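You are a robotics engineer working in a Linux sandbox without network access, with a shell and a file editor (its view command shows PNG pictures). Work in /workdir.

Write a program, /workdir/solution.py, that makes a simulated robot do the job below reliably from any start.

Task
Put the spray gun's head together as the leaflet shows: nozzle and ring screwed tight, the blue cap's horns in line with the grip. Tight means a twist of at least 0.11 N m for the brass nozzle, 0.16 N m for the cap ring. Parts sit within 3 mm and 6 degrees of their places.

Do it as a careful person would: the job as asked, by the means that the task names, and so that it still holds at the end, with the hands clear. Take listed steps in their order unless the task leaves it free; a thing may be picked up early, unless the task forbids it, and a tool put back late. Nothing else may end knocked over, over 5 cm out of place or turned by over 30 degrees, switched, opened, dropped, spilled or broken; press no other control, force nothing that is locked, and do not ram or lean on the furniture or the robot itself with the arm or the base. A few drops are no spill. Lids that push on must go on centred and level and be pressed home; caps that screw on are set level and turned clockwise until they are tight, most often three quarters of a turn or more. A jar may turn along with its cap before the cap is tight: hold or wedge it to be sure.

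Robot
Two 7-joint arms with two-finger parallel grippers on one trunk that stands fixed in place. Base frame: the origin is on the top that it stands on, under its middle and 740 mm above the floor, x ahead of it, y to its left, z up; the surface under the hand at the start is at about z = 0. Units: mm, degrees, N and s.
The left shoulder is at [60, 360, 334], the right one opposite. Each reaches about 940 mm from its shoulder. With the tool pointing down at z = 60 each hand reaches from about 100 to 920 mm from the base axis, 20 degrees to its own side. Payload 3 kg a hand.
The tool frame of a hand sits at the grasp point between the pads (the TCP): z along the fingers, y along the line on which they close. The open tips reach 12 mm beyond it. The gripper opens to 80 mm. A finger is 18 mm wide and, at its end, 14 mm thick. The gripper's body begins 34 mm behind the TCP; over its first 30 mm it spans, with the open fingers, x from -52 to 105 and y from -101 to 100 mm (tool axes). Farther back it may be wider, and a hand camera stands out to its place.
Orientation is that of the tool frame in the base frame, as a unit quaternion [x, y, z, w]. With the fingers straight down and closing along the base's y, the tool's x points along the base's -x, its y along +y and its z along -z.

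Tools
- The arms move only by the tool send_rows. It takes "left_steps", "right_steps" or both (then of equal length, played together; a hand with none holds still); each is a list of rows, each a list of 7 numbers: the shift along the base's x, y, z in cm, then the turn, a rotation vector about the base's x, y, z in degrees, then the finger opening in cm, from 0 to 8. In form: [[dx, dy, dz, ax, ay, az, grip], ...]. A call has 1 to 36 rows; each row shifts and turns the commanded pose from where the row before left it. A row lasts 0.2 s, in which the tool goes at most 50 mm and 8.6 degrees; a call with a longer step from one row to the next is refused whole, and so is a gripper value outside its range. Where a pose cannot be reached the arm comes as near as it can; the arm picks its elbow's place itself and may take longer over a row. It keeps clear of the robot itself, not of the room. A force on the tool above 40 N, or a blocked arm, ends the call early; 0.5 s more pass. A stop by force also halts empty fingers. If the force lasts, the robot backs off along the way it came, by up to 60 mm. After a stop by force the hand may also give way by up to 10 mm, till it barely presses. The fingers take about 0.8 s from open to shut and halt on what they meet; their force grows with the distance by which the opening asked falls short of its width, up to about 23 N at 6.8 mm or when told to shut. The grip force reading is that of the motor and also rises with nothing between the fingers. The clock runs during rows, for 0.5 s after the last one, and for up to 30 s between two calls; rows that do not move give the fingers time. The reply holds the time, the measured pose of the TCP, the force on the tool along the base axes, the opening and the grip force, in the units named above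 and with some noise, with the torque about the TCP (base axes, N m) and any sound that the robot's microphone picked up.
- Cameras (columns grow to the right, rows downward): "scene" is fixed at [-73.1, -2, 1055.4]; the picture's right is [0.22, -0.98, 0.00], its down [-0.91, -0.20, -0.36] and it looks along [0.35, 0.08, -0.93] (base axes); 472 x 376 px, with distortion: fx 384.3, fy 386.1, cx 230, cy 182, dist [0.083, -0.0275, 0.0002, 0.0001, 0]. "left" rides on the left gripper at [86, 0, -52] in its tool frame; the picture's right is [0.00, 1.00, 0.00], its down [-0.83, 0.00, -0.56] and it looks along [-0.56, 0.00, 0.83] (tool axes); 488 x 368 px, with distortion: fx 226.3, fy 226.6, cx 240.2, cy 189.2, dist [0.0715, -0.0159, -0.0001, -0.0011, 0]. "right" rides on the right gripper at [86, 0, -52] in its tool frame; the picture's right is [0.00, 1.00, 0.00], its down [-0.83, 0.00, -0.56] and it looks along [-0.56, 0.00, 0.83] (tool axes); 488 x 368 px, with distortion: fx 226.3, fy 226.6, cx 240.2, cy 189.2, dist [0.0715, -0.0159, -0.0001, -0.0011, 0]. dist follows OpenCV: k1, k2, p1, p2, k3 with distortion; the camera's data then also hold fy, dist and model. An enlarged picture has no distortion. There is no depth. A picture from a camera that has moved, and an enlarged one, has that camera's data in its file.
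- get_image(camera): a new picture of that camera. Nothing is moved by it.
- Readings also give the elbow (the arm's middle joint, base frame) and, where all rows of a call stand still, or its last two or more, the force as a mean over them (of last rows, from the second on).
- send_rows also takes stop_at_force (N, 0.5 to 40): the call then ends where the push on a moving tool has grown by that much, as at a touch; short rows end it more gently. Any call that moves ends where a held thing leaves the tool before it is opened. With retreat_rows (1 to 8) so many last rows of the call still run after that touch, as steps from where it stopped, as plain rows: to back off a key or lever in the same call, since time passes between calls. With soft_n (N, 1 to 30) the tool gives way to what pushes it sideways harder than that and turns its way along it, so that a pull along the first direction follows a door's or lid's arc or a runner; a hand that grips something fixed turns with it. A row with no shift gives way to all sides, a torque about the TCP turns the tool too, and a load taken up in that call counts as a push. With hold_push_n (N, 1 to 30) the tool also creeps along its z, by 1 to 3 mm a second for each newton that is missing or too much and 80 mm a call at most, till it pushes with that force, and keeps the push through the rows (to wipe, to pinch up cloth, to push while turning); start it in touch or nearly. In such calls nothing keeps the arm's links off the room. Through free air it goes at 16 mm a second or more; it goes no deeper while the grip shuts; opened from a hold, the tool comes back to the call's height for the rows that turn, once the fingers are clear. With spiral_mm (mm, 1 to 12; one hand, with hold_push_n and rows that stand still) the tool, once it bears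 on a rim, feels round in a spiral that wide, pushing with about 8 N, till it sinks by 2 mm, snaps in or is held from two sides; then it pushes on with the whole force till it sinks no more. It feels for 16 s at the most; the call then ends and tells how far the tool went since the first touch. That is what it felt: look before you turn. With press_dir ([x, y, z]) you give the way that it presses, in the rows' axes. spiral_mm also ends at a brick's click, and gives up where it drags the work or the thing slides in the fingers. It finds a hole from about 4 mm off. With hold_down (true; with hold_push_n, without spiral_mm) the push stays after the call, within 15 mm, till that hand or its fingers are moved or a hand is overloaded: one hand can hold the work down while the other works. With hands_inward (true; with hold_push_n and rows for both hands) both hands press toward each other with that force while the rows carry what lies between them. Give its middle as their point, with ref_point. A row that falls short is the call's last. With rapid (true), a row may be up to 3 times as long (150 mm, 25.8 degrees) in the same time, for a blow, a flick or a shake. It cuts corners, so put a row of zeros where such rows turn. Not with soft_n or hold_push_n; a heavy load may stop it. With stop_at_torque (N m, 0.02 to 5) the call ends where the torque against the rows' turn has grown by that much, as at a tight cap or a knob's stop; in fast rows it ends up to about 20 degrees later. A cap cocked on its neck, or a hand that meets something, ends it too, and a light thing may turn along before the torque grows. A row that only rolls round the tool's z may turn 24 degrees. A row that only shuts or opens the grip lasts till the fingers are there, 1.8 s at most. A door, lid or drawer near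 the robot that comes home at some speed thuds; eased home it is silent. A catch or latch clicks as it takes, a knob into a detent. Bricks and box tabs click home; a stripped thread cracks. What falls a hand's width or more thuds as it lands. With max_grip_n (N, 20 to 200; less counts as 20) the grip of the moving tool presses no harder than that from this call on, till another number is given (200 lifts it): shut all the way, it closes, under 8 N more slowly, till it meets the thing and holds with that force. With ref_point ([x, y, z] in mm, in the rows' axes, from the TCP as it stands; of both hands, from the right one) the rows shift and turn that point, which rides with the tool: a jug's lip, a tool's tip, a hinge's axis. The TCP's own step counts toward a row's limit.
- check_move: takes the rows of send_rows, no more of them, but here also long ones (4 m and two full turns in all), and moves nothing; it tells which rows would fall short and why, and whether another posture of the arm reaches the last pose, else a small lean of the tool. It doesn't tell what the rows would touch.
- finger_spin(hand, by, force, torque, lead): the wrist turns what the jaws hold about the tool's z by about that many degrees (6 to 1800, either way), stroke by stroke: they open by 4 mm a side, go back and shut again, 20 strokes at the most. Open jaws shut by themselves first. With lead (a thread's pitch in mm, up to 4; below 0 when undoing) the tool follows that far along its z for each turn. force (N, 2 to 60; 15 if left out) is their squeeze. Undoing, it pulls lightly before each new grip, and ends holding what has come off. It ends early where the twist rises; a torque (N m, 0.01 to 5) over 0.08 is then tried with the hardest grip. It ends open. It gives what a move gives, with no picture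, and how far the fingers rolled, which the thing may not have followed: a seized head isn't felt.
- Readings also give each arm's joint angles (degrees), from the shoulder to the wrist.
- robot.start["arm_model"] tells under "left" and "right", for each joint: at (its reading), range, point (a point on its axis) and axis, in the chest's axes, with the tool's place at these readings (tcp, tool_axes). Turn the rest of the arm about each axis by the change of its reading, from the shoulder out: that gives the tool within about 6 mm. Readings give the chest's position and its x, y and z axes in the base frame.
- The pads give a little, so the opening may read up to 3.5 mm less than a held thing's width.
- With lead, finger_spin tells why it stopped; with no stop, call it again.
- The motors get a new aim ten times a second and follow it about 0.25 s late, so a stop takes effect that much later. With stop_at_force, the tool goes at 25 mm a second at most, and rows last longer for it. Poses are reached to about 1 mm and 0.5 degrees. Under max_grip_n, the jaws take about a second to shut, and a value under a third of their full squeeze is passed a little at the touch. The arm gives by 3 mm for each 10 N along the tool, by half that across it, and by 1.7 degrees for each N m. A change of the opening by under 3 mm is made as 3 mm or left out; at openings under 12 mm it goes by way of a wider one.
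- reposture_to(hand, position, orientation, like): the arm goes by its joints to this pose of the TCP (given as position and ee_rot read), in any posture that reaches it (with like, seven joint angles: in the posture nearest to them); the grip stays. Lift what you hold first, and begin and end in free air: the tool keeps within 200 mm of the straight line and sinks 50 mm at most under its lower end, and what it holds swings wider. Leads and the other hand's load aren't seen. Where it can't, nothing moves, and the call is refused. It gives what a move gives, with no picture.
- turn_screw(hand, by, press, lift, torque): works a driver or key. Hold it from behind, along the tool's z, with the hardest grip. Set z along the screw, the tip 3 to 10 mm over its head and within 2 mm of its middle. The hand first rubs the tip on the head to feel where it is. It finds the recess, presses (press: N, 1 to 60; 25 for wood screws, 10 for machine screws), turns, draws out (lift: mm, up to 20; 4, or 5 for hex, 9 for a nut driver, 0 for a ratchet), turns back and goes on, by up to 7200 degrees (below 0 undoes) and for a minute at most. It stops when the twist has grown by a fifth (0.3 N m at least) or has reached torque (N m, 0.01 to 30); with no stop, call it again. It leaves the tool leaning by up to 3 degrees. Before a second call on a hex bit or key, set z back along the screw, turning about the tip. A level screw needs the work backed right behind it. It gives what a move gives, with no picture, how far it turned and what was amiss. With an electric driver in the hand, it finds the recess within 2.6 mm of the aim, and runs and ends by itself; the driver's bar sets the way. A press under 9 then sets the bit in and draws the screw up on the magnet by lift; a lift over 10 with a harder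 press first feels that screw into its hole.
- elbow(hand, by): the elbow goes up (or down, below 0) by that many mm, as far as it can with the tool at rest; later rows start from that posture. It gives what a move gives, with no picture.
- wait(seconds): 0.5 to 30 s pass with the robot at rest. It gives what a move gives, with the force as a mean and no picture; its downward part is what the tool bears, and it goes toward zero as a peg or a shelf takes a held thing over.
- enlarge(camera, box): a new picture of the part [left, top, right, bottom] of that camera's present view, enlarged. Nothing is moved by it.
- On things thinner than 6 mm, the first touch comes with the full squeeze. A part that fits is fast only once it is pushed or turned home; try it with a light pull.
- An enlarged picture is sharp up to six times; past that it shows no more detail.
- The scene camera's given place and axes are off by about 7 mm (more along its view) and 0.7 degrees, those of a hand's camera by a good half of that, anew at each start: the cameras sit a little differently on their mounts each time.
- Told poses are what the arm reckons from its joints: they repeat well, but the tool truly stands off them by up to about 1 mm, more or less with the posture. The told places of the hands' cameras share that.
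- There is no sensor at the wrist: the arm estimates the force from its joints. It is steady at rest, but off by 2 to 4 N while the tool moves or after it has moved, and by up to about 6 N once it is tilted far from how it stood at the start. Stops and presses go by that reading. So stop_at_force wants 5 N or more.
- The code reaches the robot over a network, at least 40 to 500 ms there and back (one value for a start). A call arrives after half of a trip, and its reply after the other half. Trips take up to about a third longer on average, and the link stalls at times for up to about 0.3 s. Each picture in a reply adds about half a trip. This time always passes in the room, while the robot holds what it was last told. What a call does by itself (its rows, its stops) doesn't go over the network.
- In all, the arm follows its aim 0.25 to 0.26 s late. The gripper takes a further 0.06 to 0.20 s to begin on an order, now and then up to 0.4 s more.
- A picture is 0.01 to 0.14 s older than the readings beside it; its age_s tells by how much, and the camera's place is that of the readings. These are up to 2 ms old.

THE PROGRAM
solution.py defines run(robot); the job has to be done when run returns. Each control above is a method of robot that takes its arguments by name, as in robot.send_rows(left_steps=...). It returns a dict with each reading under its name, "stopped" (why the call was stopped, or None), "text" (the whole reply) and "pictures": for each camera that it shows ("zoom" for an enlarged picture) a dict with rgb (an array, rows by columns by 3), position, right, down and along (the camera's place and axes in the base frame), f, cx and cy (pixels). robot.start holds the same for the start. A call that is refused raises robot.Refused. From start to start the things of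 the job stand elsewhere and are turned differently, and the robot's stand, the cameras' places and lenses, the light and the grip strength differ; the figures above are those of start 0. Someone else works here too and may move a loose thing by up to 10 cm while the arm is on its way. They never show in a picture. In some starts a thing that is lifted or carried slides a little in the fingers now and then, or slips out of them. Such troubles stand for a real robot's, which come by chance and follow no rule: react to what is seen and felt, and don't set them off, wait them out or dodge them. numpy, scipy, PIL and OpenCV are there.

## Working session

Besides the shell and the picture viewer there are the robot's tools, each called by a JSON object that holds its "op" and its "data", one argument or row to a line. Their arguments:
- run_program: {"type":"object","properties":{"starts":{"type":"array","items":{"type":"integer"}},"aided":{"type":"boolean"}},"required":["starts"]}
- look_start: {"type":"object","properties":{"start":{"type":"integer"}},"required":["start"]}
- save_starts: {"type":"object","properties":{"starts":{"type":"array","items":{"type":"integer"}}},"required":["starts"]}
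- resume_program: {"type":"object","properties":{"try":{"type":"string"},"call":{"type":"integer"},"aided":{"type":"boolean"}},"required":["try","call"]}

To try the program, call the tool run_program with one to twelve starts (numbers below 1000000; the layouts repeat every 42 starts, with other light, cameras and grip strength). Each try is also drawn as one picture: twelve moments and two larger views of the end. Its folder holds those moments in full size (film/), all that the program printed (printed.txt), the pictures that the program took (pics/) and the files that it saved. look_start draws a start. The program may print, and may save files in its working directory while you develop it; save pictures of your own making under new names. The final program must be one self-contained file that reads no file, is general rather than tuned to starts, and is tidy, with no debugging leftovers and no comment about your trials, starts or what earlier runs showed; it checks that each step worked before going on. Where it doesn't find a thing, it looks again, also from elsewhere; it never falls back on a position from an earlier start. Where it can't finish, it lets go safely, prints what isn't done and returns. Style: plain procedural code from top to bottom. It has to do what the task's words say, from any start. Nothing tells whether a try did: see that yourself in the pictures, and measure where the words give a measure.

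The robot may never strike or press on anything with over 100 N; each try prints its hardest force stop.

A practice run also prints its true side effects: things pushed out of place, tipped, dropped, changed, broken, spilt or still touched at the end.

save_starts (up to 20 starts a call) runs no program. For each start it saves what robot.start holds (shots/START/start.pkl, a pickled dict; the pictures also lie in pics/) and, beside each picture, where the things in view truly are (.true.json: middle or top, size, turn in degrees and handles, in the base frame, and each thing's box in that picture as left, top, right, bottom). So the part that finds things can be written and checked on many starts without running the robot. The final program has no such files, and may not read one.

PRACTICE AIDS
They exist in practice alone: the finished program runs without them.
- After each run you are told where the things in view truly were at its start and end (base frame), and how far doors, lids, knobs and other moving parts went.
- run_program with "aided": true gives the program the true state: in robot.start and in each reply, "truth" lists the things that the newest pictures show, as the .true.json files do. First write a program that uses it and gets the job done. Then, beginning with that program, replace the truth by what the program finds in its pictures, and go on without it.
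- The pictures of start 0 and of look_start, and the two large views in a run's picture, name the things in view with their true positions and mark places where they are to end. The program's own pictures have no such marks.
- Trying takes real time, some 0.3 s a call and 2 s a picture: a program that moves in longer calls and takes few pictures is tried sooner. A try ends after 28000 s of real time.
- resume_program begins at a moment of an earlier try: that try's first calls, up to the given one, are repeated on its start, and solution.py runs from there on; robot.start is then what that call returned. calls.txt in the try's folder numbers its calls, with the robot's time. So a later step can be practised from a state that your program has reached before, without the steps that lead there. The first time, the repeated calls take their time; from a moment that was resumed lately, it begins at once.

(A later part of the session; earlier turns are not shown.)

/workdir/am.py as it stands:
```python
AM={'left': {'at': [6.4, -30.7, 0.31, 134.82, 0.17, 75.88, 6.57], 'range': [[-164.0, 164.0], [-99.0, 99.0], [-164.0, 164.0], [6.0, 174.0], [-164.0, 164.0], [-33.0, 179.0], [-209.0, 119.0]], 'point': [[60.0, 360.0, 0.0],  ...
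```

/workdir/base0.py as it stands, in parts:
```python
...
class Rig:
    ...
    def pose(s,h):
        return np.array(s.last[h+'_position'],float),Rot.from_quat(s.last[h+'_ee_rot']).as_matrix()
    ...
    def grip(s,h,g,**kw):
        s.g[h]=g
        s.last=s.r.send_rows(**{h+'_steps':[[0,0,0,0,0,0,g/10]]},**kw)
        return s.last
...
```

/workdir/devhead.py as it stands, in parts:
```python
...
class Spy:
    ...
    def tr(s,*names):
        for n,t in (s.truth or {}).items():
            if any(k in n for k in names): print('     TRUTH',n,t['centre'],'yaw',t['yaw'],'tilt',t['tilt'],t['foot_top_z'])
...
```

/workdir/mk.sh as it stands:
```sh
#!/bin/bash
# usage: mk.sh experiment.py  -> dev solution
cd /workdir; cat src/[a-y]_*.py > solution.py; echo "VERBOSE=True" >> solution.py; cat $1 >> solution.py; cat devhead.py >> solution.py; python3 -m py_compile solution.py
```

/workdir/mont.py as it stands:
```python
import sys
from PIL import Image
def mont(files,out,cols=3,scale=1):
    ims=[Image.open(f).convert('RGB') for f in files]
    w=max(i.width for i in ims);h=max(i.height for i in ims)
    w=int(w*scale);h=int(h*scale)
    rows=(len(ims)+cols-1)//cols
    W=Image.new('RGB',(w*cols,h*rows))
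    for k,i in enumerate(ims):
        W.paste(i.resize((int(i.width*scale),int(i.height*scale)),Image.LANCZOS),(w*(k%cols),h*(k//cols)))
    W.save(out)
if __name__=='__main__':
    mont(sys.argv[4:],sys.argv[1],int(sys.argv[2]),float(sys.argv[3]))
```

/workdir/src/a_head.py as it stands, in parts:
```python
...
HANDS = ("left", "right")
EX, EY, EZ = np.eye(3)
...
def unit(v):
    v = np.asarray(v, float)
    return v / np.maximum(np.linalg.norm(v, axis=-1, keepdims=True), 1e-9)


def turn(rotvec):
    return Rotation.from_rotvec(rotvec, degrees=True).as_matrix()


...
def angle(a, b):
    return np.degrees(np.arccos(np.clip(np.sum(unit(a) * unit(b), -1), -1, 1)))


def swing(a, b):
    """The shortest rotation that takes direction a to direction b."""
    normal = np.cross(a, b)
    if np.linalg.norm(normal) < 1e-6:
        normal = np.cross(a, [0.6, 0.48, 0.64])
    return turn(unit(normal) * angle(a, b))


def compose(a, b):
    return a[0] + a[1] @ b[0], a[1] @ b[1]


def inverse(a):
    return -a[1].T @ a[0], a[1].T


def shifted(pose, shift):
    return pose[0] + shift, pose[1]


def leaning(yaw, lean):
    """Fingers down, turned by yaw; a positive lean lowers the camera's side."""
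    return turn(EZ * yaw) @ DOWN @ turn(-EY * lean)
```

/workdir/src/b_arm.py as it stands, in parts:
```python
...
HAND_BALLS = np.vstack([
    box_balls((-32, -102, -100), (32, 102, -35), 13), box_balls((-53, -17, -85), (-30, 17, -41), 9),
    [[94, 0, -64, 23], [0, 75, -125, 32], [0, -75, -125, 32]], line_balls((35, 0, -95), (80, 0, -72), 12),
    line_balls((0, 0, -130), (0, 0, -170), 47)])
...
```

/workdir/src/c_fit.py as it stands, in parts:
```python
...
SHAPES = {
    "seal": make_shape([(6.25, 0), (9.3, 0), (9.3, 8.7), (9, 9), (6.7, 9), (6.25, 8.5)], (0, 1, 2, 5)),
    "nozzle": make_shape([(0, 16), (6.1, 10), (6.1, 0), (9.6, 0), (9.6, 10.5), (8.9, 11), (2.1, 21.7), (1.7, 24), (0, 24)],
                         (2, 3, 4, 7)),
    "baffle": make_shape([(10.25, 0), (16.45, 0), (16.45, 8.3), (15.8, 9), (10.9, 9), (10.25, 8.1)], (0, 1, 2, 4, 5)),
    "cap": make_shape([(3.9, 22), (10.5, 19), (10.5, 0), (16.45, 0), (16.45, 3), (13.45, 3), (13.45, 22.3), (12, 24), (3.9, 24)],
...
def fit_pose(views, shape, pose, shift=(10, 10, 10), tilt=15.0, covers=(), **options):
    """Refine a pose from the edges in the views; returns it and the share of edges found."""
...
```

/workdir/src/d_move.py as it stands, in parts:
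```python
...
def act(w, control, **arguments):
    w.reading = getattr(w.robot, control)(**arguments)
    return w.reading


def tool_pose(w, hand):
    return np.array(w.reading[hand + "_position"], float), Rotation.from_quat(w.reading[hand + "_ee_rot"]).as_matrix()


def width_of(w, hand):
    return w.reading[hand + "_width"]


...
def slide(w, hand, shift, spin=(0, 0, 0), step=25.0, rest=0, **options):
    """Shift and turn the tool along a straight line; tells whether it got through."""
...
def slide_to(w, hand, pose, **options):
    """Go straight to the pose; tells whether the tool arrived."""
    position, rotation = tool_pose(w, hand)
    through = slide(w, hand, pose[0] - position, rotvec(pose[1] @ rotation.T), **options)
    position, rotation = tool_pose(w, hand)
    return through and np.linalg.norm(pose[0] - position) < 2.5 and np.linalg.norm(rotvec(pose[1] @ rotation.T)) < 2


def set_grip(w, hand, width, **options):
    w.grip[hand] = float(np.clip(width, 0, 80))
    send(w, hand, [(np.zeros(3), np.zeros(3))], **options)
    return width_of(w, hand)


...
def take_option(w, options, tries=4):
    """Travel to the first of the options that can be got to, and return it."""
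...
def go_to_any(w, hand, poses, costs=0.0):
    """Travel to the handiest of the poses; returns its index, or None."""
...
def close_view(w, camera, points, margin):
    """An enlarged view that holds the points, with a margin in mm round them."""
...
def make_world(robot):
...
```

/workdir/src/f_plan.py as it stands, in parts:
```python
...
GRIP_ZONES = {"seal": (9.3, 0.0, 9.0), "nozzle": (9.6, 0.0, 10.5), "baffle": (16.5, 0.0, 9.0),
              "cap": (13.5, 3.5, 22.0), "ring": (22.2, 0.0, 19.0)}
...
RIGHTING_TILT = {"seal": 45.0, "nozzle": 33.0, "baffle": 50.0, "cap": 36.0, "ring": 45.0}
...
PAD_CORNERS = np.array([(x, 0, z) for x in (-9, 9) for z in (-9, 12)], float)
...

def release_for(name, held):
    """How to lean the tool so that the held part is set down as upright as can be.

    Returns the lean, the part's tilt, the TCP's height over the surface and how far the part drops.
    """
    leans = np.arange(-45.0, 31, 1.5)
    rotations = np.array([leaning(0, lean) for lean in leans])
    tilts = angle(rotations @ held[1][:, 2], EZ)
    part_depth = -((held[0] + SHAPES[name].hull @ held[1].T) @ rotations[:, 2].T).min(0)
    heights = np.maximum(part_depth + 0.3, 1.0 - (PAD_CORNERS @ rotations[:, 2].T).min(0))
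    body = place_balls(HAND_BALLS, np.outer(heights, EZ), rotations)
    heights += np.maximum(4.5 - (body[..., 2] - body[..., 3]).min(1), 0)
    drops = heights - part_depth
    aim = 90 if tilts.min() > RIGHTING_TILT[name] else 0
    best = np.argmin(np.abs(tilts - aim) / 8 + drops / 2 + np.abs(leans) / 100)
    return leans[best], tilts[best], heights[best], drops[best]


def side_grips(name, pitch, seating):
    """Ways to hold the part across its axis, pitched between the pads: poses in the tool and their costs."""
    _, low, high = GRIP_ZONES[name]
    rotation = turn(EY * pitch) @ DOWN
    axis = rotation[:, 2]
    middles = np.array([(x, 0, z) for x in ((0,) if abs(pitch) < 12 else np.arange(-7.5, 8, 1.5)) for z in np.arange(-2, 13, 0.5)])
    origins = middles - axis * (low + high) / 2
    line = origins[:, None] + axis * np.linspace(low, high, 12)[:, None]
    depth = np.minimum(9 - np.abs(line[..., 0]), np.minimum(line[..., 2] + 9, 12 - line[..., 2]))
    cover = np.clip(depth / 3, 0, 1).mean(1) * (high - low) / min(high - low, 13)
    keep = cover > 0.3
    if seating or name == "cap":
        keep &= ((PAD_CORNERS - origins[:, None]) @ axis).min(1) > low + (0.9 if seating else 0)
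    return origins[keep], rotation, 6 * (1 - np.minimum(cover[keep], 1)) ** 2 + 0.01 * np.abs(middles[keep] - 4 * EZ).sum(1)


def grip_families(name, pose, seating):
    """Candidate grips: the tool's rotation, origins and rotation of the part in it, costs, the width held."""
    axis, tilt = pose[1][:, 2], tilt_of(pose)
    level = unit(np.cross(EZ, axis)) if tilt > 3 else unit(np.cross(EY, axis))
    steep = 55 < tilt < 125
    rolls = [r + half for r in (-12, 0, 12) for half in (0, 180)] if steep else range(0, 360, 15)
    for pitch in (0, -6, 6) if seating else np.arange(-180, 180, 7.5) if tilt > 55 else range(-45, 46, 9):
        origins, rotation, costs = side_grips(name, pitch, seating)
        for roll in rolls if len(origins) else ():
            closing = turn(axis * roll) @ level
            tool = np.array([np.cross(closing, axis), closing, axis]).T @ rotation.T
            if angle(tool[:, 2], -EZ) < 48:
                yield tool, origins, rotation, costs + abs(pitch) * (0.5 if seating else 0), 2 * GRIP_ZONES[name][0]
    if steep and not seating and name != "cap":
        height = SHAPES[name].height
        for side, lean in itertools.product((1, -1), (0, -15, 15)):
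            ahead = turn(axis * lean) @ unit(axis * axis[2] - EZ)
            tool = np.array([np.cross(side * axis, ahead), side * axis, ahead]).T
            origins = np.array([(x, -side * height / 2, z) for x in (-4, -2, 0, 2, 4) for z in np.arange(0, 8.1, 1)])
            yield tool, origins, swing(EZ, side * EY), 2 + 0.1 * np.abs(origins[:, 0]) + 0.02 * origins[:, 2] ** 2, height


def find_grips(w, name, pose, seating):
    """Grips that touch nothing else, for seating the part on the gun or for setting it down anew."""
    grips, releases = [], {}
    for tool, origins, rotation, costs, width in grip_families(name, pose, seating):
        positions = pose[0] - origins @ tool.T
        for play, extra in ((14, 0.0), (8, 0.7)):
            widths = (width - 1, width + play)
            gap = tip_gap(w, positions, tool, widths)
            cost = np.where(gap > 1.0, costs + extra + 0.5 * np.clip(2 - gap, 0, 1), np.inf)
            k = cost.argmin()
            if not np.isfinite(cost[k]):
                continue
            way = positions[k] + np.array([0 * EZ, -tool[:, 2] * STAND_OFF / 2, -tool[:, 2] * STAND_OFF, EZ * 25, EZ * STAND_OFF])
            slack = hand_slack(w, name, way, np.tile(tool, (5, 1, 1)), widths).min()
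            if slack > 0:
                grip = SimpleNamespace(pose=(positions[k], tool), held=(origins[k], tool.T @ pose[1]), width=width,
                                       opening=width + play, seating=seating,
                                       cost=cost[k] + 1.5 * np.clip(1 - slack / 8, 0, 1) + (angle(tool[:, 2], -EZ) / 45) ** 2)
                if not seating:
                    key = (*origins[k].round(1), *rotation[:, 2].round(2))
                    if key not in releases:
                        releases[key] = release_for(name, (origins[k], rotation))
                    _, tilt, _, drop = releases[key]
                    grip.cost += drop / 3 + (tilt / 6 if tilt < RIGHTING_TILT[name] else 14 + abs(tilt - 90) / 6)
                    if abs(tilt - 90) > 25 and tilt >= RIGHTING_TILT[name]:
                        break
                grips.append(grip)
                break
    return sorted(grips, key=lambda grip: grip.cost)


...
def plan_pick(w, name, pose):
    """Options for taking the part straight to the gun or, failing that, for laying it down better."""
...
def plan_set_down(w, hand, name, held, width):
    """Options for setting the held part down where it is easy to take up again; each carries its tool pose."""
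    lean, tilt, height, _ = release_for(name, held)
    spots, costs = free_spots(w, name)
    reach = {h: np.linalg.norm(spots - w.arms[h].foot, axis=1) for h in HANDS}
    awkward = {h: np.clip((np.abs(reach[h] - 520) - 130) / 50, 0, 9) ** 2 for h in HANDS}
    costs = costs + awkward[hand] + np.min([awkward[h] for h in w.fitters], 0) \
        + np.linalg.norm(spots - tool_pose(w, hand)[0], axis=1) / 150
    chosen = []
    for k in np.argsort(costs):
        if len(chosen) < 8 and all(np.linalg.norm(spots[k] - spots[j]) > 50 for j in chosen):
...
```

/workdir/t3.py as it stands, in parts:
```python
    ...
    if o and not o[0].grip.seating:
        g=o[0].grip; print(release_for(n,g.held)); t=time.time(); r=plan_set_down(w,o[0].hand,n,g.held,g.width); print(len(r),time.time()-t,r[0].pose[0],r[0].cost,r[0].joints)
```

```bash
cd /workdir; cat > ex0.py <<'EOF'
def world0(robot):
    if 'arm_model' not in robot.start: robot.start['arm_model']=AM
    if 'pictures' not in robot.start: robot.start['pictures']={}
    w=make_world(robot); robot.w=w
    w.mount['right']=compose(w.told_mount['right'],(np.array([-2.35,4,8.08]),turn([-.33,.03,-.14])))
    w.board=(np.array([280,100,4.5]),np.eye(3)); w.gun=(np.array([259.85,95.38,148.8]),np.eye(3)); w.leaflet=(np.array([441,10,0.]),turn(EZ*-4)@turn(EY*27))
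    ax=unit([-.81,.58,0]); w.fitters=('right',)
    w.parts=dict(seal=(np.array([126.1,202.1,0]),np.eye(3)),nozzle=(np.array([266.13,-154.29,18.6]),swing(EZ,ax)),baffle=(np.array([347.,354,9]),np.eye(3)),cap=(np.array([349.,-98,9]),turn(EZ*-4)),ring=(np.array([121.,-20,0]),np.eye(3)))
    for h in HANDS:
        if width_of(w,h)<79: w.grip[h]=0 if w.reading[h+'_finger_force']>8 else width_of(w,h)
    return w
def inhand(w,h,name,guess):
    w.robot.tag=name+'_hand'
    p=compose(tool_pose(w,h),guess); v=close_view(w,h,p[0]+p[1][:,2]*SHAPES[name].height/2,SHAPES[name].radius+12)
    p,sh=fit_pose([v],SHAPES[name],compose(v.tool,guess),shift=(3,3,3),tilt=8); g=compose(inverse(v.tool),p)
    print('inhand',name,g[0],'axis',g[1][:,2]*100,'guess',guess[0],guess[1][:,2]*100,sh); return g
def pick(w,name,options):
    o=take_option(w,options); assert o
    h,g=o.hand,o.grip
    print('grip',h,g.pose[0],g.pose[1][:,2],g.held[0],g.held[1][:,2],o.cost)
    set_grip(w,h,g.opening)
    assert slide_to(w,h,shifted(g.pose,-g.pose[1][:,2]*STAND_OFF))
    assert slide_to(w,h,g.pose,step=8,stop_at_force=12)
    set_grip(w,h,0); w.robot.tr(name)
    assert slide(w,h,EZ*STAND_OFF,rest=1)
    return h,inhand(w,h,name,g.held)
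def over(w,h,name,g,level,clear):
    poses=[]
    for yaw in range(0,360,15):
        R=leaning(yaw,0); R=swing(R@g[1][:,2],EZ)@R
        poses.append((w.gun[0]+EZ*(w.stack_top+25)-R@g[0],R))
    k=go_to_any(w,h,poses); assert k is not None
    R=poses[k][1]; print('yaw',k*15)
    assert slide_to(w,h,(w.gun[0]+EZ*(w.stack_top+clear)-R@g[0],R),step=10,rest=1)
    w.robot.tag=name+'_over'; v=close_view(w,h,[w.gun[0],w.gun[0]+EZ*(w.stack_top+clear+SHAPES[name].height)],24)
    p,sh=fit_pose([v],SHAPES[name],compose(v.tool,g),shift=(1,1,1),tilt=3)
    H,sh2=fit_pose([v],SHAPES['head'],w.gun,shift=(1,1,.3),tilt=.01,covers=[(SHAPES[name],p)])
    print('part',p[0],p[1][:,2]*100,sh,'head',H[0],sh2)
    return p,H
EOF
cat > e3.py <<'EOF'
def job(robot):
    w=world0(robot)
    h,g=pick(w,'seal',plan_pick(w,'seal',w.parts['seal']))
    p,H=over(w,h,'seal',g,0,5)
    slide(w,h,(H[0]-p[0])*[1,1,0]-EZ*10)
    for i in range(8):
        ok=slide(w,h,-EZ*3,step=2,stop_at_force=10,rest=2); robot.tr('seal')
        if not ok: break
    act(w,'wait',seconds=.5)
    set_grip(w,h,32); slide(w,h,EZ*45); robot.tr('seal','gun'); robot.tag='seal_on'; close_view(w,h,w.gun[0]+EZ*10,30)
    del w.parts['seal']
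    o=plan_pick(w,'nozzle',w.parts['nozzle'])
    for x in o[:30:3]:
        g=x.grip; print('  ',x.hand,round(x.cost,1),round(g.cost,1),g.pose[0],g.pose[1][:,2],g.pose[1][:,0],g.held[0],g.held[1][:,2],g.opening,release_for('nozzle',g.held))
EOF
cat am.py ex0.py e3.py > e.py; ./mk.sh e.py
```

```text
(no output)
```

{"op": "run_program", "data": {
  "starts": [0],
  "aided": true
}}

```text
start 0: the program ran to its end; ended at 20 s after 14 calls; force stops 0; side effects: gun seal is still touched; picture: runs/011_start0/film.png
truly, at the start (base frame, mm): nozzle seal middle [126.0, 202.0, 5.0], turned 111.0 degrees; air baffle middle [347.0, 354.0, 14.0], turned -132.0 degrees; air cap middle [349.0, -98.0, 27.0], turned -94.0 degrees; brass nozzle middle [257.0, -148.0, 18.0], turned -125.0 degrees; cap ring middle [121.0, -20.0, 11.0], turned 41.0 degrees; spray gun leaflet middle [537.0, 7.0, 133.0], turned -94.0 degrees
truly, at the end (base frame, mm): nozzle seal middle [126.0, 202.0, 55.0], turned 111.0 degrees; air baffle middle [347.0, 354.0, 14.0], turned -132.0 degrees; air cap middle [349.0, -98.0, 27.0], turned -94.0 degrees; cap ring middle [121.0, -20.0, 11.0], turned 41.0 degrees; spray gun middle [260.0, 113.0, 93.0], turned -90.0 degrees; spray gun work board middle [280.0, 100.0, 5.0], turned -90.0 degrees; spray gun leaflet middle [537.0, 7.0, 133.0], turned -94.0 degrees
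  [1] 1.6 wait r {'seconds': 1} p[571.6, -121.7, 385.6] F[-0.1, 0.0, 0.0] T[0.01, -0.02, 0.01] w80.2/0.1 q[20, 1, 5, 109, 0, 70, 25]  
  [4] 4.6 repost l  p[417.7, 557.6, 407.3] F[2.4, 2.0, -1.2] T[-0.24, 0.19, -0.06] w80.2/0.0 q[-30, -27, 0, 135, 0, 72, -9] dq1  
  [5] 6.4 repost l  p[243.2, 743.9, 386.7] F[1.6, -0.7, -0.8] T[0.29, 0.01, -0.07] w80.2/0.0 q[-64, -24, 0, 135, 0, 69, -24] dq0  
  [6] 8.4 repost l  p[-16.5, 793.7, 364.6] F[2.2, 1.0, 0.5] T[0.11, 0.17, -0.06] w80.2/0.0 q[-101, -20, 1, 135, 0, 65, -41] dq1  
  [7] 10.2 repost r  p[273.2, 87.1, 483.4] F[-1.0, 0.7, 0.6] T[-0.02, 0.01, 0.02] w80.2/0.2 q[38, -16, 22, 113, 9, 78, 4] dq3  
  [8] 12.3 repost r  p[125.7, 201.9, 64.0] F[-0.3, 1.1, 0.0] T[-0.07, 0.04, -0.04] w80.2/0.1 q[77, 29, 6, 123, -6, 28, -2] dq2  
grip right [126.1 202.1  14. ] [ 0.  0. -1.] [ 0.  0. 14.] [ 0.  0. -1.] 3.6284369886844696
  [9] 13.8 send_r r  p[125.9, 201.8, 64.0] F[-0.4, 1.1, 0.1] T[-0.08, 0.03, -0.03] w32.7/0.0 q[77, 29, 6, 123, -6, 28, -2]  
  [10] 14.6 send_r r  p[126.0, 201.8, 64.0] F[-0.3, 1.4, 0.8] T[-0.18, -0.07, -0.06] w32.7/0.1 q[77, 29, 6, 123, -6, 28, -3]  
  [11] 17.2 send_r r {'stop_at_force': 12} p[126.2, 202.4, 13.8] F[-0.8, 0.9, -0.3] T[-0.06, 0.1, 0.05] w32.7/0.0 q[78, 36, 5, 121, -7, 23, -1]  
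  [12] 18.5 send_r r  p[126.4, 202.3, 13.8] F[-0.3, 0.9, -0.4] T[0.01, 0.1, 0.2] w18.2/23.0 q[77, 36, 5, 121, -7, 23, -2]  
     TRUTH nozzle seal [126.0, 202.0, 5.0] yaw 111.0 tilt 0 [0.0, 9.0]
  [13] 19.9 send_r r  p[126.2, 202.2, 64.5] F[0.5, -0.3, -1.0] T[0.09, 0.11, -0.02] w18.2/23.2 q[76, 29, 7, 123, -6, 28, -3]  
inhand seal [ 0.4  0.9 14.1] axis [ -3.2   3.  -99.9] guess [ 0.  0. 14.] [   0.    0. -100.] 0.6756168396256591
Traceback (most recent call last):
  File "solution.py", line 1077, in run
    try: job(spy)
         ~~~^^^^^
  File "solution.py", line 1029, in job
    p,H=over(w,h,'seal',g,0,5)
        ~~~~^^^^^^^^^^^^^^^^^^
  File "solution.py", line 1018, in over
    k=go_to_any(w,h,poses); assert k is not None
                                   ^^^^^^^^^^^^^
AssertionError
calls 14 pics 3 real 12 cpu 1
```

```bash
cd /workdir; sed -i 's/w.stack_top+25/w.stack_top+42/' ex0.py; cat am.py ex0.py e3.py > e.py; ./mk.sh e.py
```

```text
(no output)
```

{"op": "run_program", "data": {
  "starts": [0],
  "aided": true
}}

```text
start 0: the program ran to its end; ended at 43 s after 31 calls; force stops 0; side effects: none; picture: runs/012_start0/film.png
truly, at the start (base frame, mm): nozzle seal middle [126.0, 202.0, 5.0], turned 111.0 degrees; air baffle middle [347.0, 354.0, 14.0], turned -132.0 degrees; air cap middle [349.0, -98.0, 27.0], turned -94.0 degrees; brass nozzle middle [257.0, -148.0, 18.0], turned -125.0 degrees; cap ring middle [121.0, -20.0, 11.0], turned 41.0 degrees; spray gun leaflet middle [537.0, 7.0, 133.0], turned -94.0 degrees
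truly, at the end (base frame, mm): nozzle seal middle [260.0, 95.0, 154.0], turned 96.0 degrees; air baffle middle [347.0, 354.0, 14.0], turned -132.0 degrees; air cap middle [349.0, -98.0, 27.0], turned -94.0 degrees; cap ring middle [121.0, -20.0, 11.0], turned 41.0 degrees; spray gun middle [260.0, 113.0, 93.0], turned -90.0 degrees; spray gun work board middle [280.0, 100.0, 5.0], turned -90.0 degrees; spray gun leaflet middle [537.0, 7.0, 133.0], turned -94.0 degrees
e seal [260.0, 95.0, 154.0] yaw 96.0 tilt 0 [149.0, 158.0]
     TRUTH spray gun [260.0, 113.0, 93.0] yaw -90.0 tilt 0 [9.0, 176.0]
     TRUTH spray gun work board [280.0, 100.0, 5.0] yaw -90.0 tilt 0 [0.0, 9.0]
     TRUTH spray gun leaflet [537.0, 7.0, 133.0] yaw -94.0 tilt 0 [0.0, 265.0]
   left 22.2 9.1 [ 259.4 -152.3   29.4] [ 0.3  0.  -0.9] [-0.8  0.6 -0.3] [-3.6  0.  12.4] [ 1.  -0.  -0.3] 27.2 (np.float64(-45.0), np.float64(29.999999999999993), np.float64(16.360443028309437), np.float64(0.3000000000000007))
   right 23.9 9.1 [ 259.4 -152.3   29.4] [ 0.3  0.  -0.9] [-0.8  0.6 -0.3] [-3.6  0.  12.4] [ 1.  -0.  -0.3] 27.2 (np.float64(-45.0), np.float64(29.999999999999993), np.float64(16.360443028309437), np.float64(0.3000000000000007))
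   left 26.2 14.1 [ 261.9 -151.2   23.1] [ 0.  0. -1.] [-0.8  0.6 -0. ] [-5.2  0.   4.5] [ 1.  0. -0.] 33.2 (np.float64(0.0), np.float64(89.99999999999999), np.float64(14.350983596860917), np.float64(0.3000000000000007))
   left 26.2 14.1 [ 262.5 -151.7   24.5] [-0.1  0.1 -1. ] [-0.8  0.6  0.1] [-5.2  0.   5.3] [1.  0.  0.1] 33.2 (np.float64(-7.5), np.float64(90.0), np.float64(15.799652765103783), np.float64(0.3000000000000007))
   left 26.5 14.1 [ 261.9 -151.2   23.1] [ 0. -0. -1.] [ 0.8 -0.6  0. ] [5.2 0.  4.5] [-1. -0. -0.] 33.2 (np.float64(0.0), np.float64(89.99999999999999), np.float64(14.350983596860917), np.float64(0.3000000000000007))
   left 26.7 14.6 [ 263.3 -152.3   25.4] [-0.2  0.2 -1. ] [-0.8  0.6  0.3] [-5.1  0.   5.6] [1.  0.  0.3] 33.2 (np.float64(-15.0), np.float64(90.0), np.float64(16.612464380884397), np.float64(0.3000000000000007))
   left 26.8 14.1 [ 262.5 -151.7   24.5] [-0.1  0.1 -1. ] [-0.8  0.6  0.1] [-5.2  0.   5.3] [1.  0.  0.1] 33.2 (np.float64(-7.5), np.float64(90.0), np.float64(15.799652765103783), np.float64(0.3000000000000007))
   left 26.8 14.5 [ 261.2 -150.8   24.5] [ 0.1 -0.1 -1. ] [-0.8  0.6 -0.1] [-5.2  0.   6.7] [ 1.   0.  -0.1] 33.2 (np.float64(7.5), np.float64(90.0), np.float64(15.79965276510378), np.float64(0.3000000000000007))
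   left 26.9 14.1 [ 262.5 -151.7   24.5] [-0.1  0.1 -1. ] [ 0.8 -0.6 -0.1] [5.2 0.  5.3] [-1.  -0.   0.1] 33.2 (np.float64(7.5), np.float64(90.0), np.float64(15.799652765103783), np.float64(0.3000000000000007))
   left 27.2 14.1 [ 261.9 -151.2   23.1] [ 0.  0. -1.] [-0.8  0.6 -0. ] [-5.2  0.   4.5] [ 1.  0. -0.] 33.2 (np.float64(0.0), np.float64(89.99999999999999), np.float64(14.350983596860917), np.float64(0.3000000000000007))
calls 31 pics 5 real 31 cpu 3
```

```bash
cd /workdir; sed -n '12,45p' runs/012*/printed.txt | cut -c1-230; ls runs/012*/pics; python3 mont.py pics/m.png 3 1 runs/012*/pics/*zoom.png
```

```text
     TRUTH nozzle seal [126.0, 202.0, 5.0] yaw 111.0 tilt 0 [0.0, 9.0]
  [13] 21.9 send_r r  p[126.4, 202.9, 63.5] F[0.5, 1.7, 0.1] T[-0.04, 0.07, -0.11] w18.2/22.6 q[77, 29, 6, 123, -7, 28, -2]  
inhand seal [ 0.6  1.  13.6] axis [ -4.3  -1.  -99.9] guess [ 0.  0. 14.] [   0.    0. -100.] 0.70063561143887
  [15] 24.1 repost r  p[260.9, 95.2, 281.7] F[-0.5, 1.7, 0.4] T[-0.04, 0.05, -0.08] w18.2/22.1 q[64, -6, 2, 134, 0, 49, -9] dq1  
  [16] 25.1 repost r  p[260.5, 95.8, 231.6] F[-1.0, 0.6, 1.0] T[-0.12, -0.07, 0.07] w18.2/22.9 q[63, -2, 3, 137, 0, 42, -9] dq2  
yaw 75
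  [17] 26.8 send_r r  p[260.9, 94.4, 194.7] F[0.9, 1.5, 0.2] T[-0.04, 0.27, -0.02] w18.2/23.5 q[63, 2, 3, 139, 0, 36, -8]  
part [260.4  95.1 181.4] [ -1.5   1.1 100. ] 0.5986920118338502 head [259.6  95.4 149. ] 0.6840101811099218
  [19] 27.9 send_r r  p[259.7, 94.3, 184.4] F[-0.8, 0.0, 1.6] T[0.02, -0.05, 0.01] w18.2/22.9 q[63, 4, 3, 139, 0, 35, -8]  
  [20] 29.3 send_r r {'stop_at_force': 10} p[259.9, 94.5, 181.4] F[0.4, 1.4, 0.8] T[-0.01, 0.24, 0.13] w18.2/23.2 q[63, 4, 3, 139, -1, 34, -8]  
     TRUTH nozzle seal [260.0, 95.0, 172.0] yaw 96.0 tilt 2 [167.0, 177.0]
  [21] 30.8 send_r r {'stop_at_force': 10} p[260.0, 94.6, 178.6] F[0.2, 0.8, 1.6] T[0.0, -0.02, 0.09] w18.2/23.1 q[63, 4, 3, 139, -1, 34, -8]  
     TRUTH nozzle seal [260.0, 95.0, 170.0] yaw 96.0 tilt 2 [165.0, 175.0]
  [22] 32.2 send_r r {'stop_at_force': 10} p[259.9, 94.7, 175.0] F[-0.2, 1.4, 2.1] T[-0.07, 0.01, -0.07] w18.2/22.9 q[63, 5, 3, 140, -1, 33, -8]  
     TRUTH nozzle seal [260.0, 95.0, 166.0] yaw 96.0 tilt 2 [161.0, 171.0]
  [23] 33.7 send_r r {'stop_at_force': 10} p[259.8, 94.7, 172.4] F[0.0, 1.0, 1.2] T[-0.16, 0.09, -0.05] w18.2/22.8 q[63, 5, 3, 140, -1, 33, -8]  
     TRUTH nozzle seal [260.0, 95.0, 163.0] yaw 96.0 tilt 2 [158.0, 168.0]
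  [24] 35.1 send_r r {'stop_at_force': 10} p[259.9, 94.7, 169.7] F[-1.1, 1.7, 1.0] T[-0.01, 0.01, -0.11] w18.2/23.0 q[63, 6, 3, 140, -1, 32, -8]  
     TRUTH nozzle seal [260.0, 95.0, 161.0] yaw 96.0 tilt 2 [156.0, 166.0]
  [25] 36.6 send_r r {'stop_at_force': 10} p[259.8, 94.7, 166.3] F[-0.6, -0.2, 1.6] T[0.13, -0.01, 0.03] w18.2/23.5 q[63, 6, 3, 140, -1, 32, -8]  
     TRUTH nozzle seal [260.0, 95.0, 157.0] yaw 96.0 tilt 2 [152.0, 162.0]
  [26] 38.0 send_r r {'stop_at_force': 10} p[260.1, 94.6, 163.8] F[-1.1, 0.8, 0.9] T[-0.14, -0.1, 0.01] w18.2/23.0 q[63, 6, 3, 140, -1, 32, -8]  
     TRUTH nozzle seal [260.0, 95.0, 155.0] yaw 96.0 tilt 2 [150.0, 160.0]
  [27] 39.5 send_r r {'stop_at_force': 10} p[260.0, 94.8, 162.5] F[-1.9, -0.9, 5.6] T[-0.11, 0.02, -0.14] w18.2/22.6 q[63, 6, 3, 140, -1, 31, -8]  
     TRUTH nozzle seal [260.0, 95.0, 154.0] yaw 96.0 tilt 1 [149.0, 158.0]
  [28] 40.6 wait r {'seconds': 0.5} p[260.1, 94.8, 162.5] F[-1.9, -0.9, 5.7] T[-0.11, 0.01, -0.15] w18.2/22.5 q[63, 6, 3, 140, -1, 31, -8]  
  [29] 42.1 send_r r  p[260.0, 94.7, 162.4] F[-1.9, 0.3, 1.6] T[-0.08, -0.04, -0.17] w32.3/0.1 q[63, 6, 3, 140, -1, 31, -8]  
  [30] 43.1 send_r r  p[260.2, 94.5, 205.9] F[-1.1, 0.4, -0.7] T[0.17, -0.09, -0.12] w32.3/0.1 q[62, 1, 4, 139, 0, 38, -8]  
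     TRUTH nozzle seal [260.0, 95.0, 154.0] yaw 96.0 tilt 0 [149.0, 158.0]
     TRUTH spray gun [260.0, 113.0, 93.0] yaw -90.0 tilt 0 [9.0, 176.0]
     TRUTH spray gun work board [280.0, 100.0, 5.0] yaw -90.0 tilt 0 [0.0, 9.0]
     TRUTH spray gun leaflet [537.0, 7.0, 133.0] yaw -94.0 tilt 0 [0.0, 265.0]
   left 22.2 9.1 [ 259.4 -152.3   29.4] [ 0.3  0.  -0.9] [-0.8  0.6 -0.3] [-3.6  0.  12.4] [ 1.  -0.  -0.3] 27.2 (np.float64(-45.0), np.float64(29.999999999999993), np.float64(16.360443028309437), np.float64(0.3000000000000007))
   right 23.9 9.1 [ 259.4 -152.3   29.4] [ 0.3  0.  -0.9] [-0.8  0.6 -0.3] [-3.6  0.  12.4] [ 1.  -0.  -0.3] 27.2 (np.float64(-45.0), np.float64(29.999999999999993), np.float64(16.360443028309437), np.float64(0.3000000000000007))
000_left.json
000_left.png
000_right.json
000_right.png
000_scene.json
000_scene.png
002_left.json
002_left.png
003_right.json
003_right.png
018_zoom.json
018_zoom.png
022_zoom.json
022_zoom.png
039_zoom.json
039_zoom.png
```

View /workdir/pics/m.png

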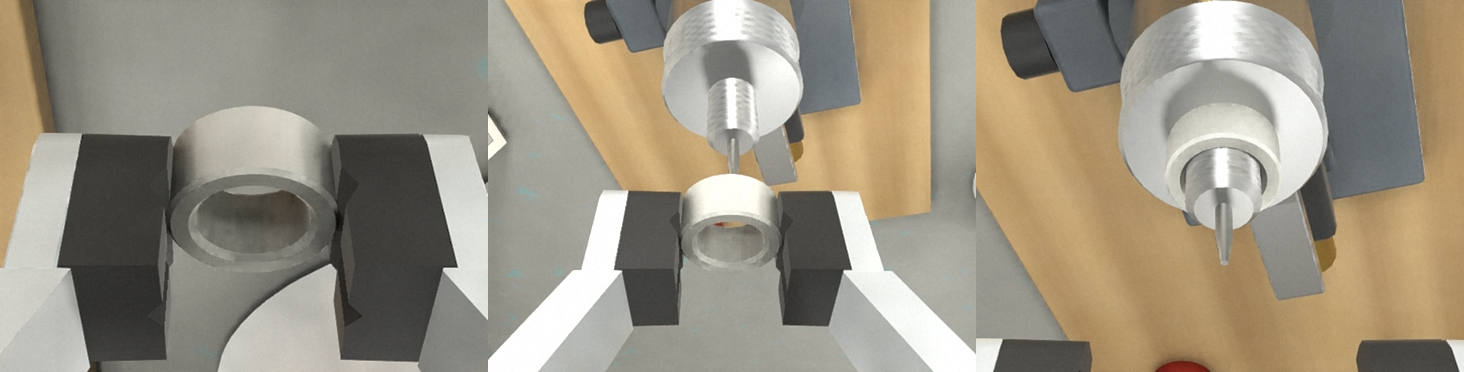

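```bash
cd /workdir; python3 - <<'EOF'
import re
s=open('src/f_plan.py').read()
a=s.index('def release_for'); b=s.index('def side_grips')
s=s[:a]+'''RELEASE_LEANS = np.arange(-48.0, 31, 1.5)
RELEASE_UPS = np.array([leaning(0, lean)[2] for lean in RELEASE_LEANS])
RELEASE_HEIGHTS = np.maximum(1.0 - (PAD_CORNERS @ RELEASE_UPS.T).min(0),
                             5.0 - (HAND_BALLS[:, :3] @ RELEASE_UPS.T - HAND_BALLS[:, 3:]).min(0))


def release_for(name, origins, rotation):
    """How to lean the tool so that a part held at these origins is set down upright, or else flat on its side.

    Returns for each the lean, the part's tilt, the TCP's height over the surface and a cost.
    """
    tilts = angle(RELEASE_UPS, rotation[:, 2])
    depths = -origins @ RELEASE_UPS.T - (SHAPES[name].hull @ rotation.T @ RELEASE_UPS.T).min(0)
    heights = np.maximum(depths + 0.3, RELEASE_HEIGHTS)
    costs = np.where(tilts < RIGHTING_TILT[name], 5 * (tilts / RIGHTING_TILT[name]) ** 2, 14 + ((tilts - 90) / 12) ** 2) \\
        + ((heights - depths) / 3) ** 2 + np.abs(RELEASE_LEANS) / 100
    best = costs.argmin(-1)
    return RELEASE_LEANS[best], tilts[best], np.take_along_axis(heights, best[..., None], -1)[..., 0], costs.min(-1)


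'''+s[b:]
s=s.replace('''        origins, rotation, costs = side_grips(name, pitch, seating)
''','''        origins, rotation, costs = side_grips(name, pitch, seating)
        costs = costs + (0.5 * abs(pitch) if seating else release_for(name, origins, rotation)[3])
''')
s=s.replace("yield tool, origins, rotation, costs + abs(pitch) * (0.5 if seating else 0), 2 * GRIP_ZONES[name][0]","yield tool, origins, rotation, costs, 2 * GRIP_ZONES[name][0]")
s=s.replace("np.arange(-180, 180, 7.5) if tilt > 55","np.arange(-180, 180, 4.5) if tilt > 55")
s=s.replace('''            yield tool, origins, swing(EZ, side * EY), 2 + 0.1 * np.abs(origins[:, 0]) + 0.02 * origins[:, 2] ** 2, height
''','''            rotation = swing(EZ, side * EY)
            costs = 2 + 0.1 * np.abs(origins[:, 0]) + 0.02 * origins[:, 2] ** 2 + release_for(name, origins, rotation)[3]
            yield tool, origins, rotation, costs, height
''')
a=s.index('                if not seating:\n                    key'); b=s.index('                grips.append(grip)')
s=s[:a]+s[b:]
s=s.replace("grips, releases = [], {}","grips = []")
s=s.replace("lean, tilt, height, _ = release_for(name, held)","lean, tilt, height, _ = release_for(name, *held)")
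s=s.replace("cost = np.where(gap > 1.0, costs + extra + 0.5 * np.clip(2 - gap, 0, 1), np.inf)","cost = np.where((gap > 1.0) & (costs < 25), costs + extra + 0.5 * np.clip(2 - gap, 0, 1), np.inf)")
open('src/f_plan.py','w').write(s)
EOF
sed -i 's/release_for(n,g.held)/release_for(n,*g.held)/; s/o\[:2\]/o[:(12 if n=="nozzle" else 2)]/' t3.py; python3 t3.py
```

```text
seal 64 0.5
   right 3.6 1.0 True [ 79.  29.   4. 123.  -4.  28.  -4.] 1 [126. 202.  14.] [ 0.  0. -1.] [-0. -1.  0.] [ 0.  0. 14.] [ 0.  0. -1.] 32.6
   right 3.7 1.0 True [ 77.  29.   6. 123.  -6.  28. -17.] 1 [126. 202.  14.] [ 0.  0. -1.] [ 0.26 -0.97  0.  ] [ 0.  0. 14.] [ 0.  0. -1.] 32.6
nozzle 247 2.0
   left 17.5 6.7 False [ 80.  24. -10. 134.  -4.  15.  39.] 0 [ 259.77 -149.73   25.28] [ 0.13 -0.09 -0.99] [-0.8   0.58 -0.16] [-6.69  0.    7.82] [ 0.99  0.   -0.16] 33.2
   left 17.5 6.7 False [ 76.  24.  -6. 133.  -9.  16.  43.] 0 [ 259.77 -149.73   25.28] [ 0.13 -0.09 -0.99] [-0.8   0.58 -0.16] [-6.69  0.    7.82] [ 0.99  0.   -0.16] 33.2
   left 18.2 6.7 False [ 43.  26.  23. 131. -42.  22.  66.] 0 [ 259.77 -149.73   25.28] [ 0.13 -0.09 -0.99] [-0.8   0.58 -0.16] [-6.69  0.    7.82] [ 0.99  0.   -0.16] 33.2
   left 18.6 6.7 False [103.  28. -30. 133.  26.  18.  18.] 0 [ 259.77 -149.73   25.28] [ 0.13 -0.09 -0.99] [-0.8   0.58 -0.16] [-6.69  0.    7.82] [ 0.99  0.   -0.16] 33.2
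   left 18.9 6.7 False [108.  29. -34. 132.  31.  19.  14.] 0 [ 259.77 -149.73   25.28] [ 0.13 -0.09 -0.99] [-0.8   0.58 -0.16] [-6.69  0.    7.82] [ 0.99  0.   -0.16] 33.2
   left 19.4 7.9 False [ 86.  25. -13. 128. -28.  26.  62.] 0 [ 260.92 -153.35   29.27] [ 0.31  0.03 -0.95] [-0.76  0.61 -0.23] [-2.1   0.   11.73] [ 0.97 -0.   -0.23] 27.2
   left 19.4 7.9 False [ 90.  26. -18. 129. -24.  25.  59.] 0 [ 260.92 -153.35   29.27] [ 0.31  0.03 -0.95] [-0.76  0.61 -0.23] [-2.1   0.   11.73] [ 0.97 -0.   -0.23] 27.2
   left 19.6 7.9 False [ 50.  27.  22. 126. -52.  35.  77.] 0 [ 260.92 -153.35   29.27] [ 0.31  0.03 -0.95] [-0.76  0.61 -0.23] [-2.1   0.   11.73] [ 0.97 -0.   -0.23] 27.2
   left 19.7 7.9 False [ 90.  25. -18. 130. -36.  22.  70.] 0 [ 260.04 -152.84   29.74] [ 0.37 -0.02 -0.93] [-0.74  0.61 -0.3 ] [-1.99  0.   12.62] [ 0.95 -0.   -0.31] 27.2
   left 19.7 7.9 False [ 56.  26.  16. 128. -58.  32.  84.] 0 [ 260.04 -152.84   29.74] [ 0.37 -0.02 -0.93] [-0.74  0.61 -0.3 ] [-1.99  0.   12.62] [ 0.95 -0.   -0.31] 27.2
   left 19.8 7.9 False [108.  29. -34. 132. -16.  18.  56.] 0 [ 260.04 -152.84   29.74] [ 0.37 -0.02 -0.93] [-0.74  0.61 -0.3 ] [-1.99  0.   12.62] [ 0.95 -0.   -0.31] 27.2
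   left 20.2 8.8 False [ 78.  26.  -6. 126. -25.  31.  58.] 0 [ 260.32 -152.97   29.46] [ 0.25  0.08 -0.97] [-0.78  0.6  -0.15] [-3.69  0.   11.82] [ 0.99 -0.   -0.16] 33.2
(np.float64(-48.0), np.float64(32.999999999999986), array(15.72), np.float64(5.49098166028304))
4 1.8140919208526611 [461.82 463.94  15.72] 9.67640432752795 [-19.79  32.24   1.44 117.09   8.12  78.15   6.59]
baffle 152 0.4
   right 4.1 1.0 True [68. 60.  1. 63. -1. 57. 24.] 2 [347. 354.  23.] [ 0.  0. -1.] [-0.71 -0.71  0.  ] [ 0.  0. 14.] [ 0.  0. -1.] 47.0
   right 4.1 1.0 True [69. 60. -1. 63.  1. 57. 38.] 2 [347. 354.  23.] [ 0.  0. -1.] [-0.87 -0.5   0.  ] [ 0.  0. 14.] [ 0.  0. -1.] 47.0
cap 323 0.6
   left 2.5 0.0 True [ 61.  24.  -3. 129.   3.  27.  56.] 0 [349.   -98.    25.75] [ 0.  0. -1.] [-1.  0.  0.] [ 0.    0.   16.75] [ 0.  0. -1.] 41.0
   left 2.7 0.0 True [  53.   25.    4.  129.   -4.   27. -164.] 0 [349.   -98.    25.75] [ 0.  0. -1.] [ 0.71 -0.71  0.  ] [ 0.    0.   16.75] [ 0.  0. -1.] 41.0
ring 9 0.3
   left 10.0 4.3 True [  52.   12.   25.  155.   -2.   18. -131.] 0 [121.5  -20.29  14.97] [-0.09  0.05 -0.99] [ 0.86 -0.5  -0.1 ] [ 0.99  0.   14.95] [-0.1   0.   -0.99] 58.4
   left 10.2 4.3 True [  35.   15.   39.  154.  -16.   19. -121.] 0 [121.5  -20.29  14.97] [-0.09  0.05 -0.99] [ 0.86 -0.5  -0.1 ] [ 0.99  0.   14.95] [-0.1   0.   -0.99] 58.4
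```

```bash
cd /workdir; cat > e4.py <<'EOF'
def job(robot):
    w=world0(robot); del w.parts['seal']
    o=take_option(w,plan_pick(w,'nozzle',w.parts['nozzle'])); h,g=o.hand,o.grip
    print('grip',h,g.pose[0],g.pose[1][:,2],g.held[0],g.held[1][:,2],o.cost)
    set_grip(w,h,g.opening)
    assert slide_to(w,h,shifted(g.pose,-g.pose[1][:,2]*STAND_OFF))
    assert slide_to(w,h,g.pose,step=8,stop_at_force=12)
    set_grip(w,h,0); w.robot.tr('nozzle')
    assert slide(w,h,EZ*STAND_OFF,rest=1); w.robot.tr('brass')
    inhand(w,h,'nozzle',g.held)
    o=take_option(w,plan_set_down(w,h,'nozzle',g.held,g.width)); w.robot.tr('brass')
    assert slide_to(w,h,shifted(o.pose,EZ*8))
    print(slide_to(w,h,o.pose,step=3,stop_at_force=8)); w.robot.tr('brass')
    robot.tag='down'; close_view(w,h,tool_pose(w,h)[0],30)
    set_grip(w,h,g.width+12); w.robot.tr('brass'); close_view(w,h,tool_pose(w,h)[0],30)
    slide(w,h,-tool_pose(w,h)[1][:,2]*40+EZ*20); w.robot.tr('brass'); close_view(w,h,o.pose[0],30)
    print(compose(o.pose,g.held)[0])
EOF
cat am.py ex0.py e4.py > e.py; ./mk.sh e.py; tail -3 runs/012*/calls.txt | cut -c1-200
```

```text
29 42.1 s send_rows
30 43.1 s send_rows
31 43.3 s enlarge
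```

{"op": "resume_program", "data": {
  "try": "012_start0",
  "call": 30,
  "aided": true
}}

```text
start 0: the program ran to its end; ended at 88 s after 26 calls; force stops 0; side effects: none; picture: runs/013_start0/film.png
truly, at the start (base frame, mm): nozzle seal middle [126.0, 202.0, 5.0], turned 111.0 degrees; air baffle middle [347.0, 354.0, 14.0], turned -132.0 degrees; air cap middle [349.0, -98.0, 27.0], turned -94.0 degrees; brass nozzle middle [257.0, -148.0, 18.0], turned -125.0 degrees; cap ring middle [121.0, -20.0, 11.0], turned 41.0 degrees; spray gun leaflet middle [537.0, 7.0, 133.0], turned -94.0 degrees
truly, at the end (base frame, mm): brass nozzle middle [280.0, -119.0, 21.0], turned 179.0 degrees; cap ring middle [121.0, -20.0, 11.0], turned 41.0 degrees; spray gun middle [260.0, 113.0, 93.0], turned -90.0 degrees; spray gun work board middle [280.0, 100.0, 5.0], turned -90.0 degrees; spray gun leaflet middle [537.0, 7.0, 133.0], turned -94.0 degrees
2, 12, 135, 6, 27, 28] dq6  
  [10] 65.5 repost l  p[253.4, -145.1, 74.7] F[3.7, 0.3, 0.0] T[0.21, 0.36, -0.14] w80.2/0.1 q[75, 24, -6, 133, -10, 16, 44] dq1  
grip left [ 259.8 -149.7   25.3] [ 0.1 -0.1 -1. ] [-6.7  0.   7.8] [ 1.   0.  -0.2] 18.95444617777373
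  [11] 66.8 send_r l  p[253.5, -145.1, 74.8] F[4.0, 0.0, 0.4] T[0.21, 0.32, -0.06] w33.4/0.1 q[75, 24, -6, 133, -10, 16, 44]  
  [12] 67.6 send_r l  p[253.5, -145.1, 74.8] F[4.0, -0.1, 0.3] T[0.23, 0.32, -0.05] w33.4/0.0 q[75, 24, -6, 133, -10, 16, 44]  
  [13] 70.3 send_r l {'stop_at_force': 12} p[260.1, -149.8, 25.2] F[2.2, -0.9, 2.0] T[0.06, 0.21, 0.06] w33.4/0.0 q[74, 32, -6, 130, -10, 11, 44]  
  [14] 71.5 send_r l  p[260.1, -149.7, 25.1] F[2.1, -0.9, 2.0] T[0.04, 0.2, 0.06] w18.6/23.3 q[75, 32, -6, 130, -10, 11, 44]  
     TRUTH nozzle seal [260.0, 95.0, 154.0] yaw 96.0 tilt 0 [149.0, 158.0]
     TRUTH brass nozzle [257.0, -147.0, 18.0] yaw -125.0 tilt 90 [9.0, 28.0]
  [15] 73.0 send_r l  p[259.8, -150.0, 75.3] F[1.8, 1.4, 0.0] T[-0.1, 0.12, -0.31] w18.6/22.8 q[74, 24, -5, 132, -10, 17, 43]  
     TRUTH brass nozzle [257.0, -147.0, 69.0] yaw -125.0 tilt 90 [59.0, 78.0]
inhand nozzle [-8.5  3.4  8.2] axis [ 98.4   1.  -17.9] guess [-6.7  0.   7.8] [ 98.8   0.  -15.6] 0.7811309044586437
  [17] 78.5 repost l  p[278.7, -151.3, 131.6] F[0.6, 0.1, -0.2] T[-0.01, -0.02, -0.31] w18.6/23.1 q[71, 27, -1, 110, -13, 62, 14] dq1  
  [17] REFUSED reposture_to it found no way there; nothing moved
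  [18] 80.3 repost l  p[280.5, -117.2, 74.7] F[1.7, 2.3, 2.9] T[-0.33, -0.12, -0.04] w18.6/23.1 q[82, 46, -14, 91, -6, 89, -19] dq2  
     TRUTH brass nozzle [281.0, -109.0, 74.0] yaw 179.0 tilt 33 [59.0, 90.0]
  [19] 82.1 send_r l  p[279.8, -118.2, 33.2] F[0.5, 3.1, 3.1] T[-0.49, 0.01, -0.27] w18.6/23.0 q[81, 51, -12, 90, -6, 86, -18]  
  [20] 84.1 send_r l {'stop_at_force': 8} p[280.0, -118.2, 24.7] F[-0.6, 2.0, 3.9] T[-0.3, 0.03, -0.12] w18.6/23.4 q[81, 52, -12, 89, -6, 85, -18]  
True
     TRUTH brass nozzle [280.0, -110.0, 24.0] yaw 179.0 tilt 34 [9.0, 39.0]
  [22] 85.3 send_r l  p[280.0, -118.2, 24.6] F[-0.5, 1.9, 1.9] T[-0.32, 0.02, -0.13] w30.8/0.1 q[81, 52, -12, 89, -6, 85, -18]  
     TRUTH brass nozzle [280.0, -119.0, 21.0] yaw 179.0 tilt 0 [9.0, 33.0]
  [24] 87.5 send_r l  p[279.7, -147.8, 71.7] F[-0.8, 0.9, 0.5] T[-0.06, -0.05, -0.43] w30.8/0.0 q[61, 52, 14, 81, -22, 96, -8]  
     TRUTH brass nozzle [280.0, -119.0, 21.0] yaw 179.0 tilt 0 [9.0, 33.0]
[ 280.  -116.5   14.5]
calls 25 pics 6 real 38 cpu 7
```

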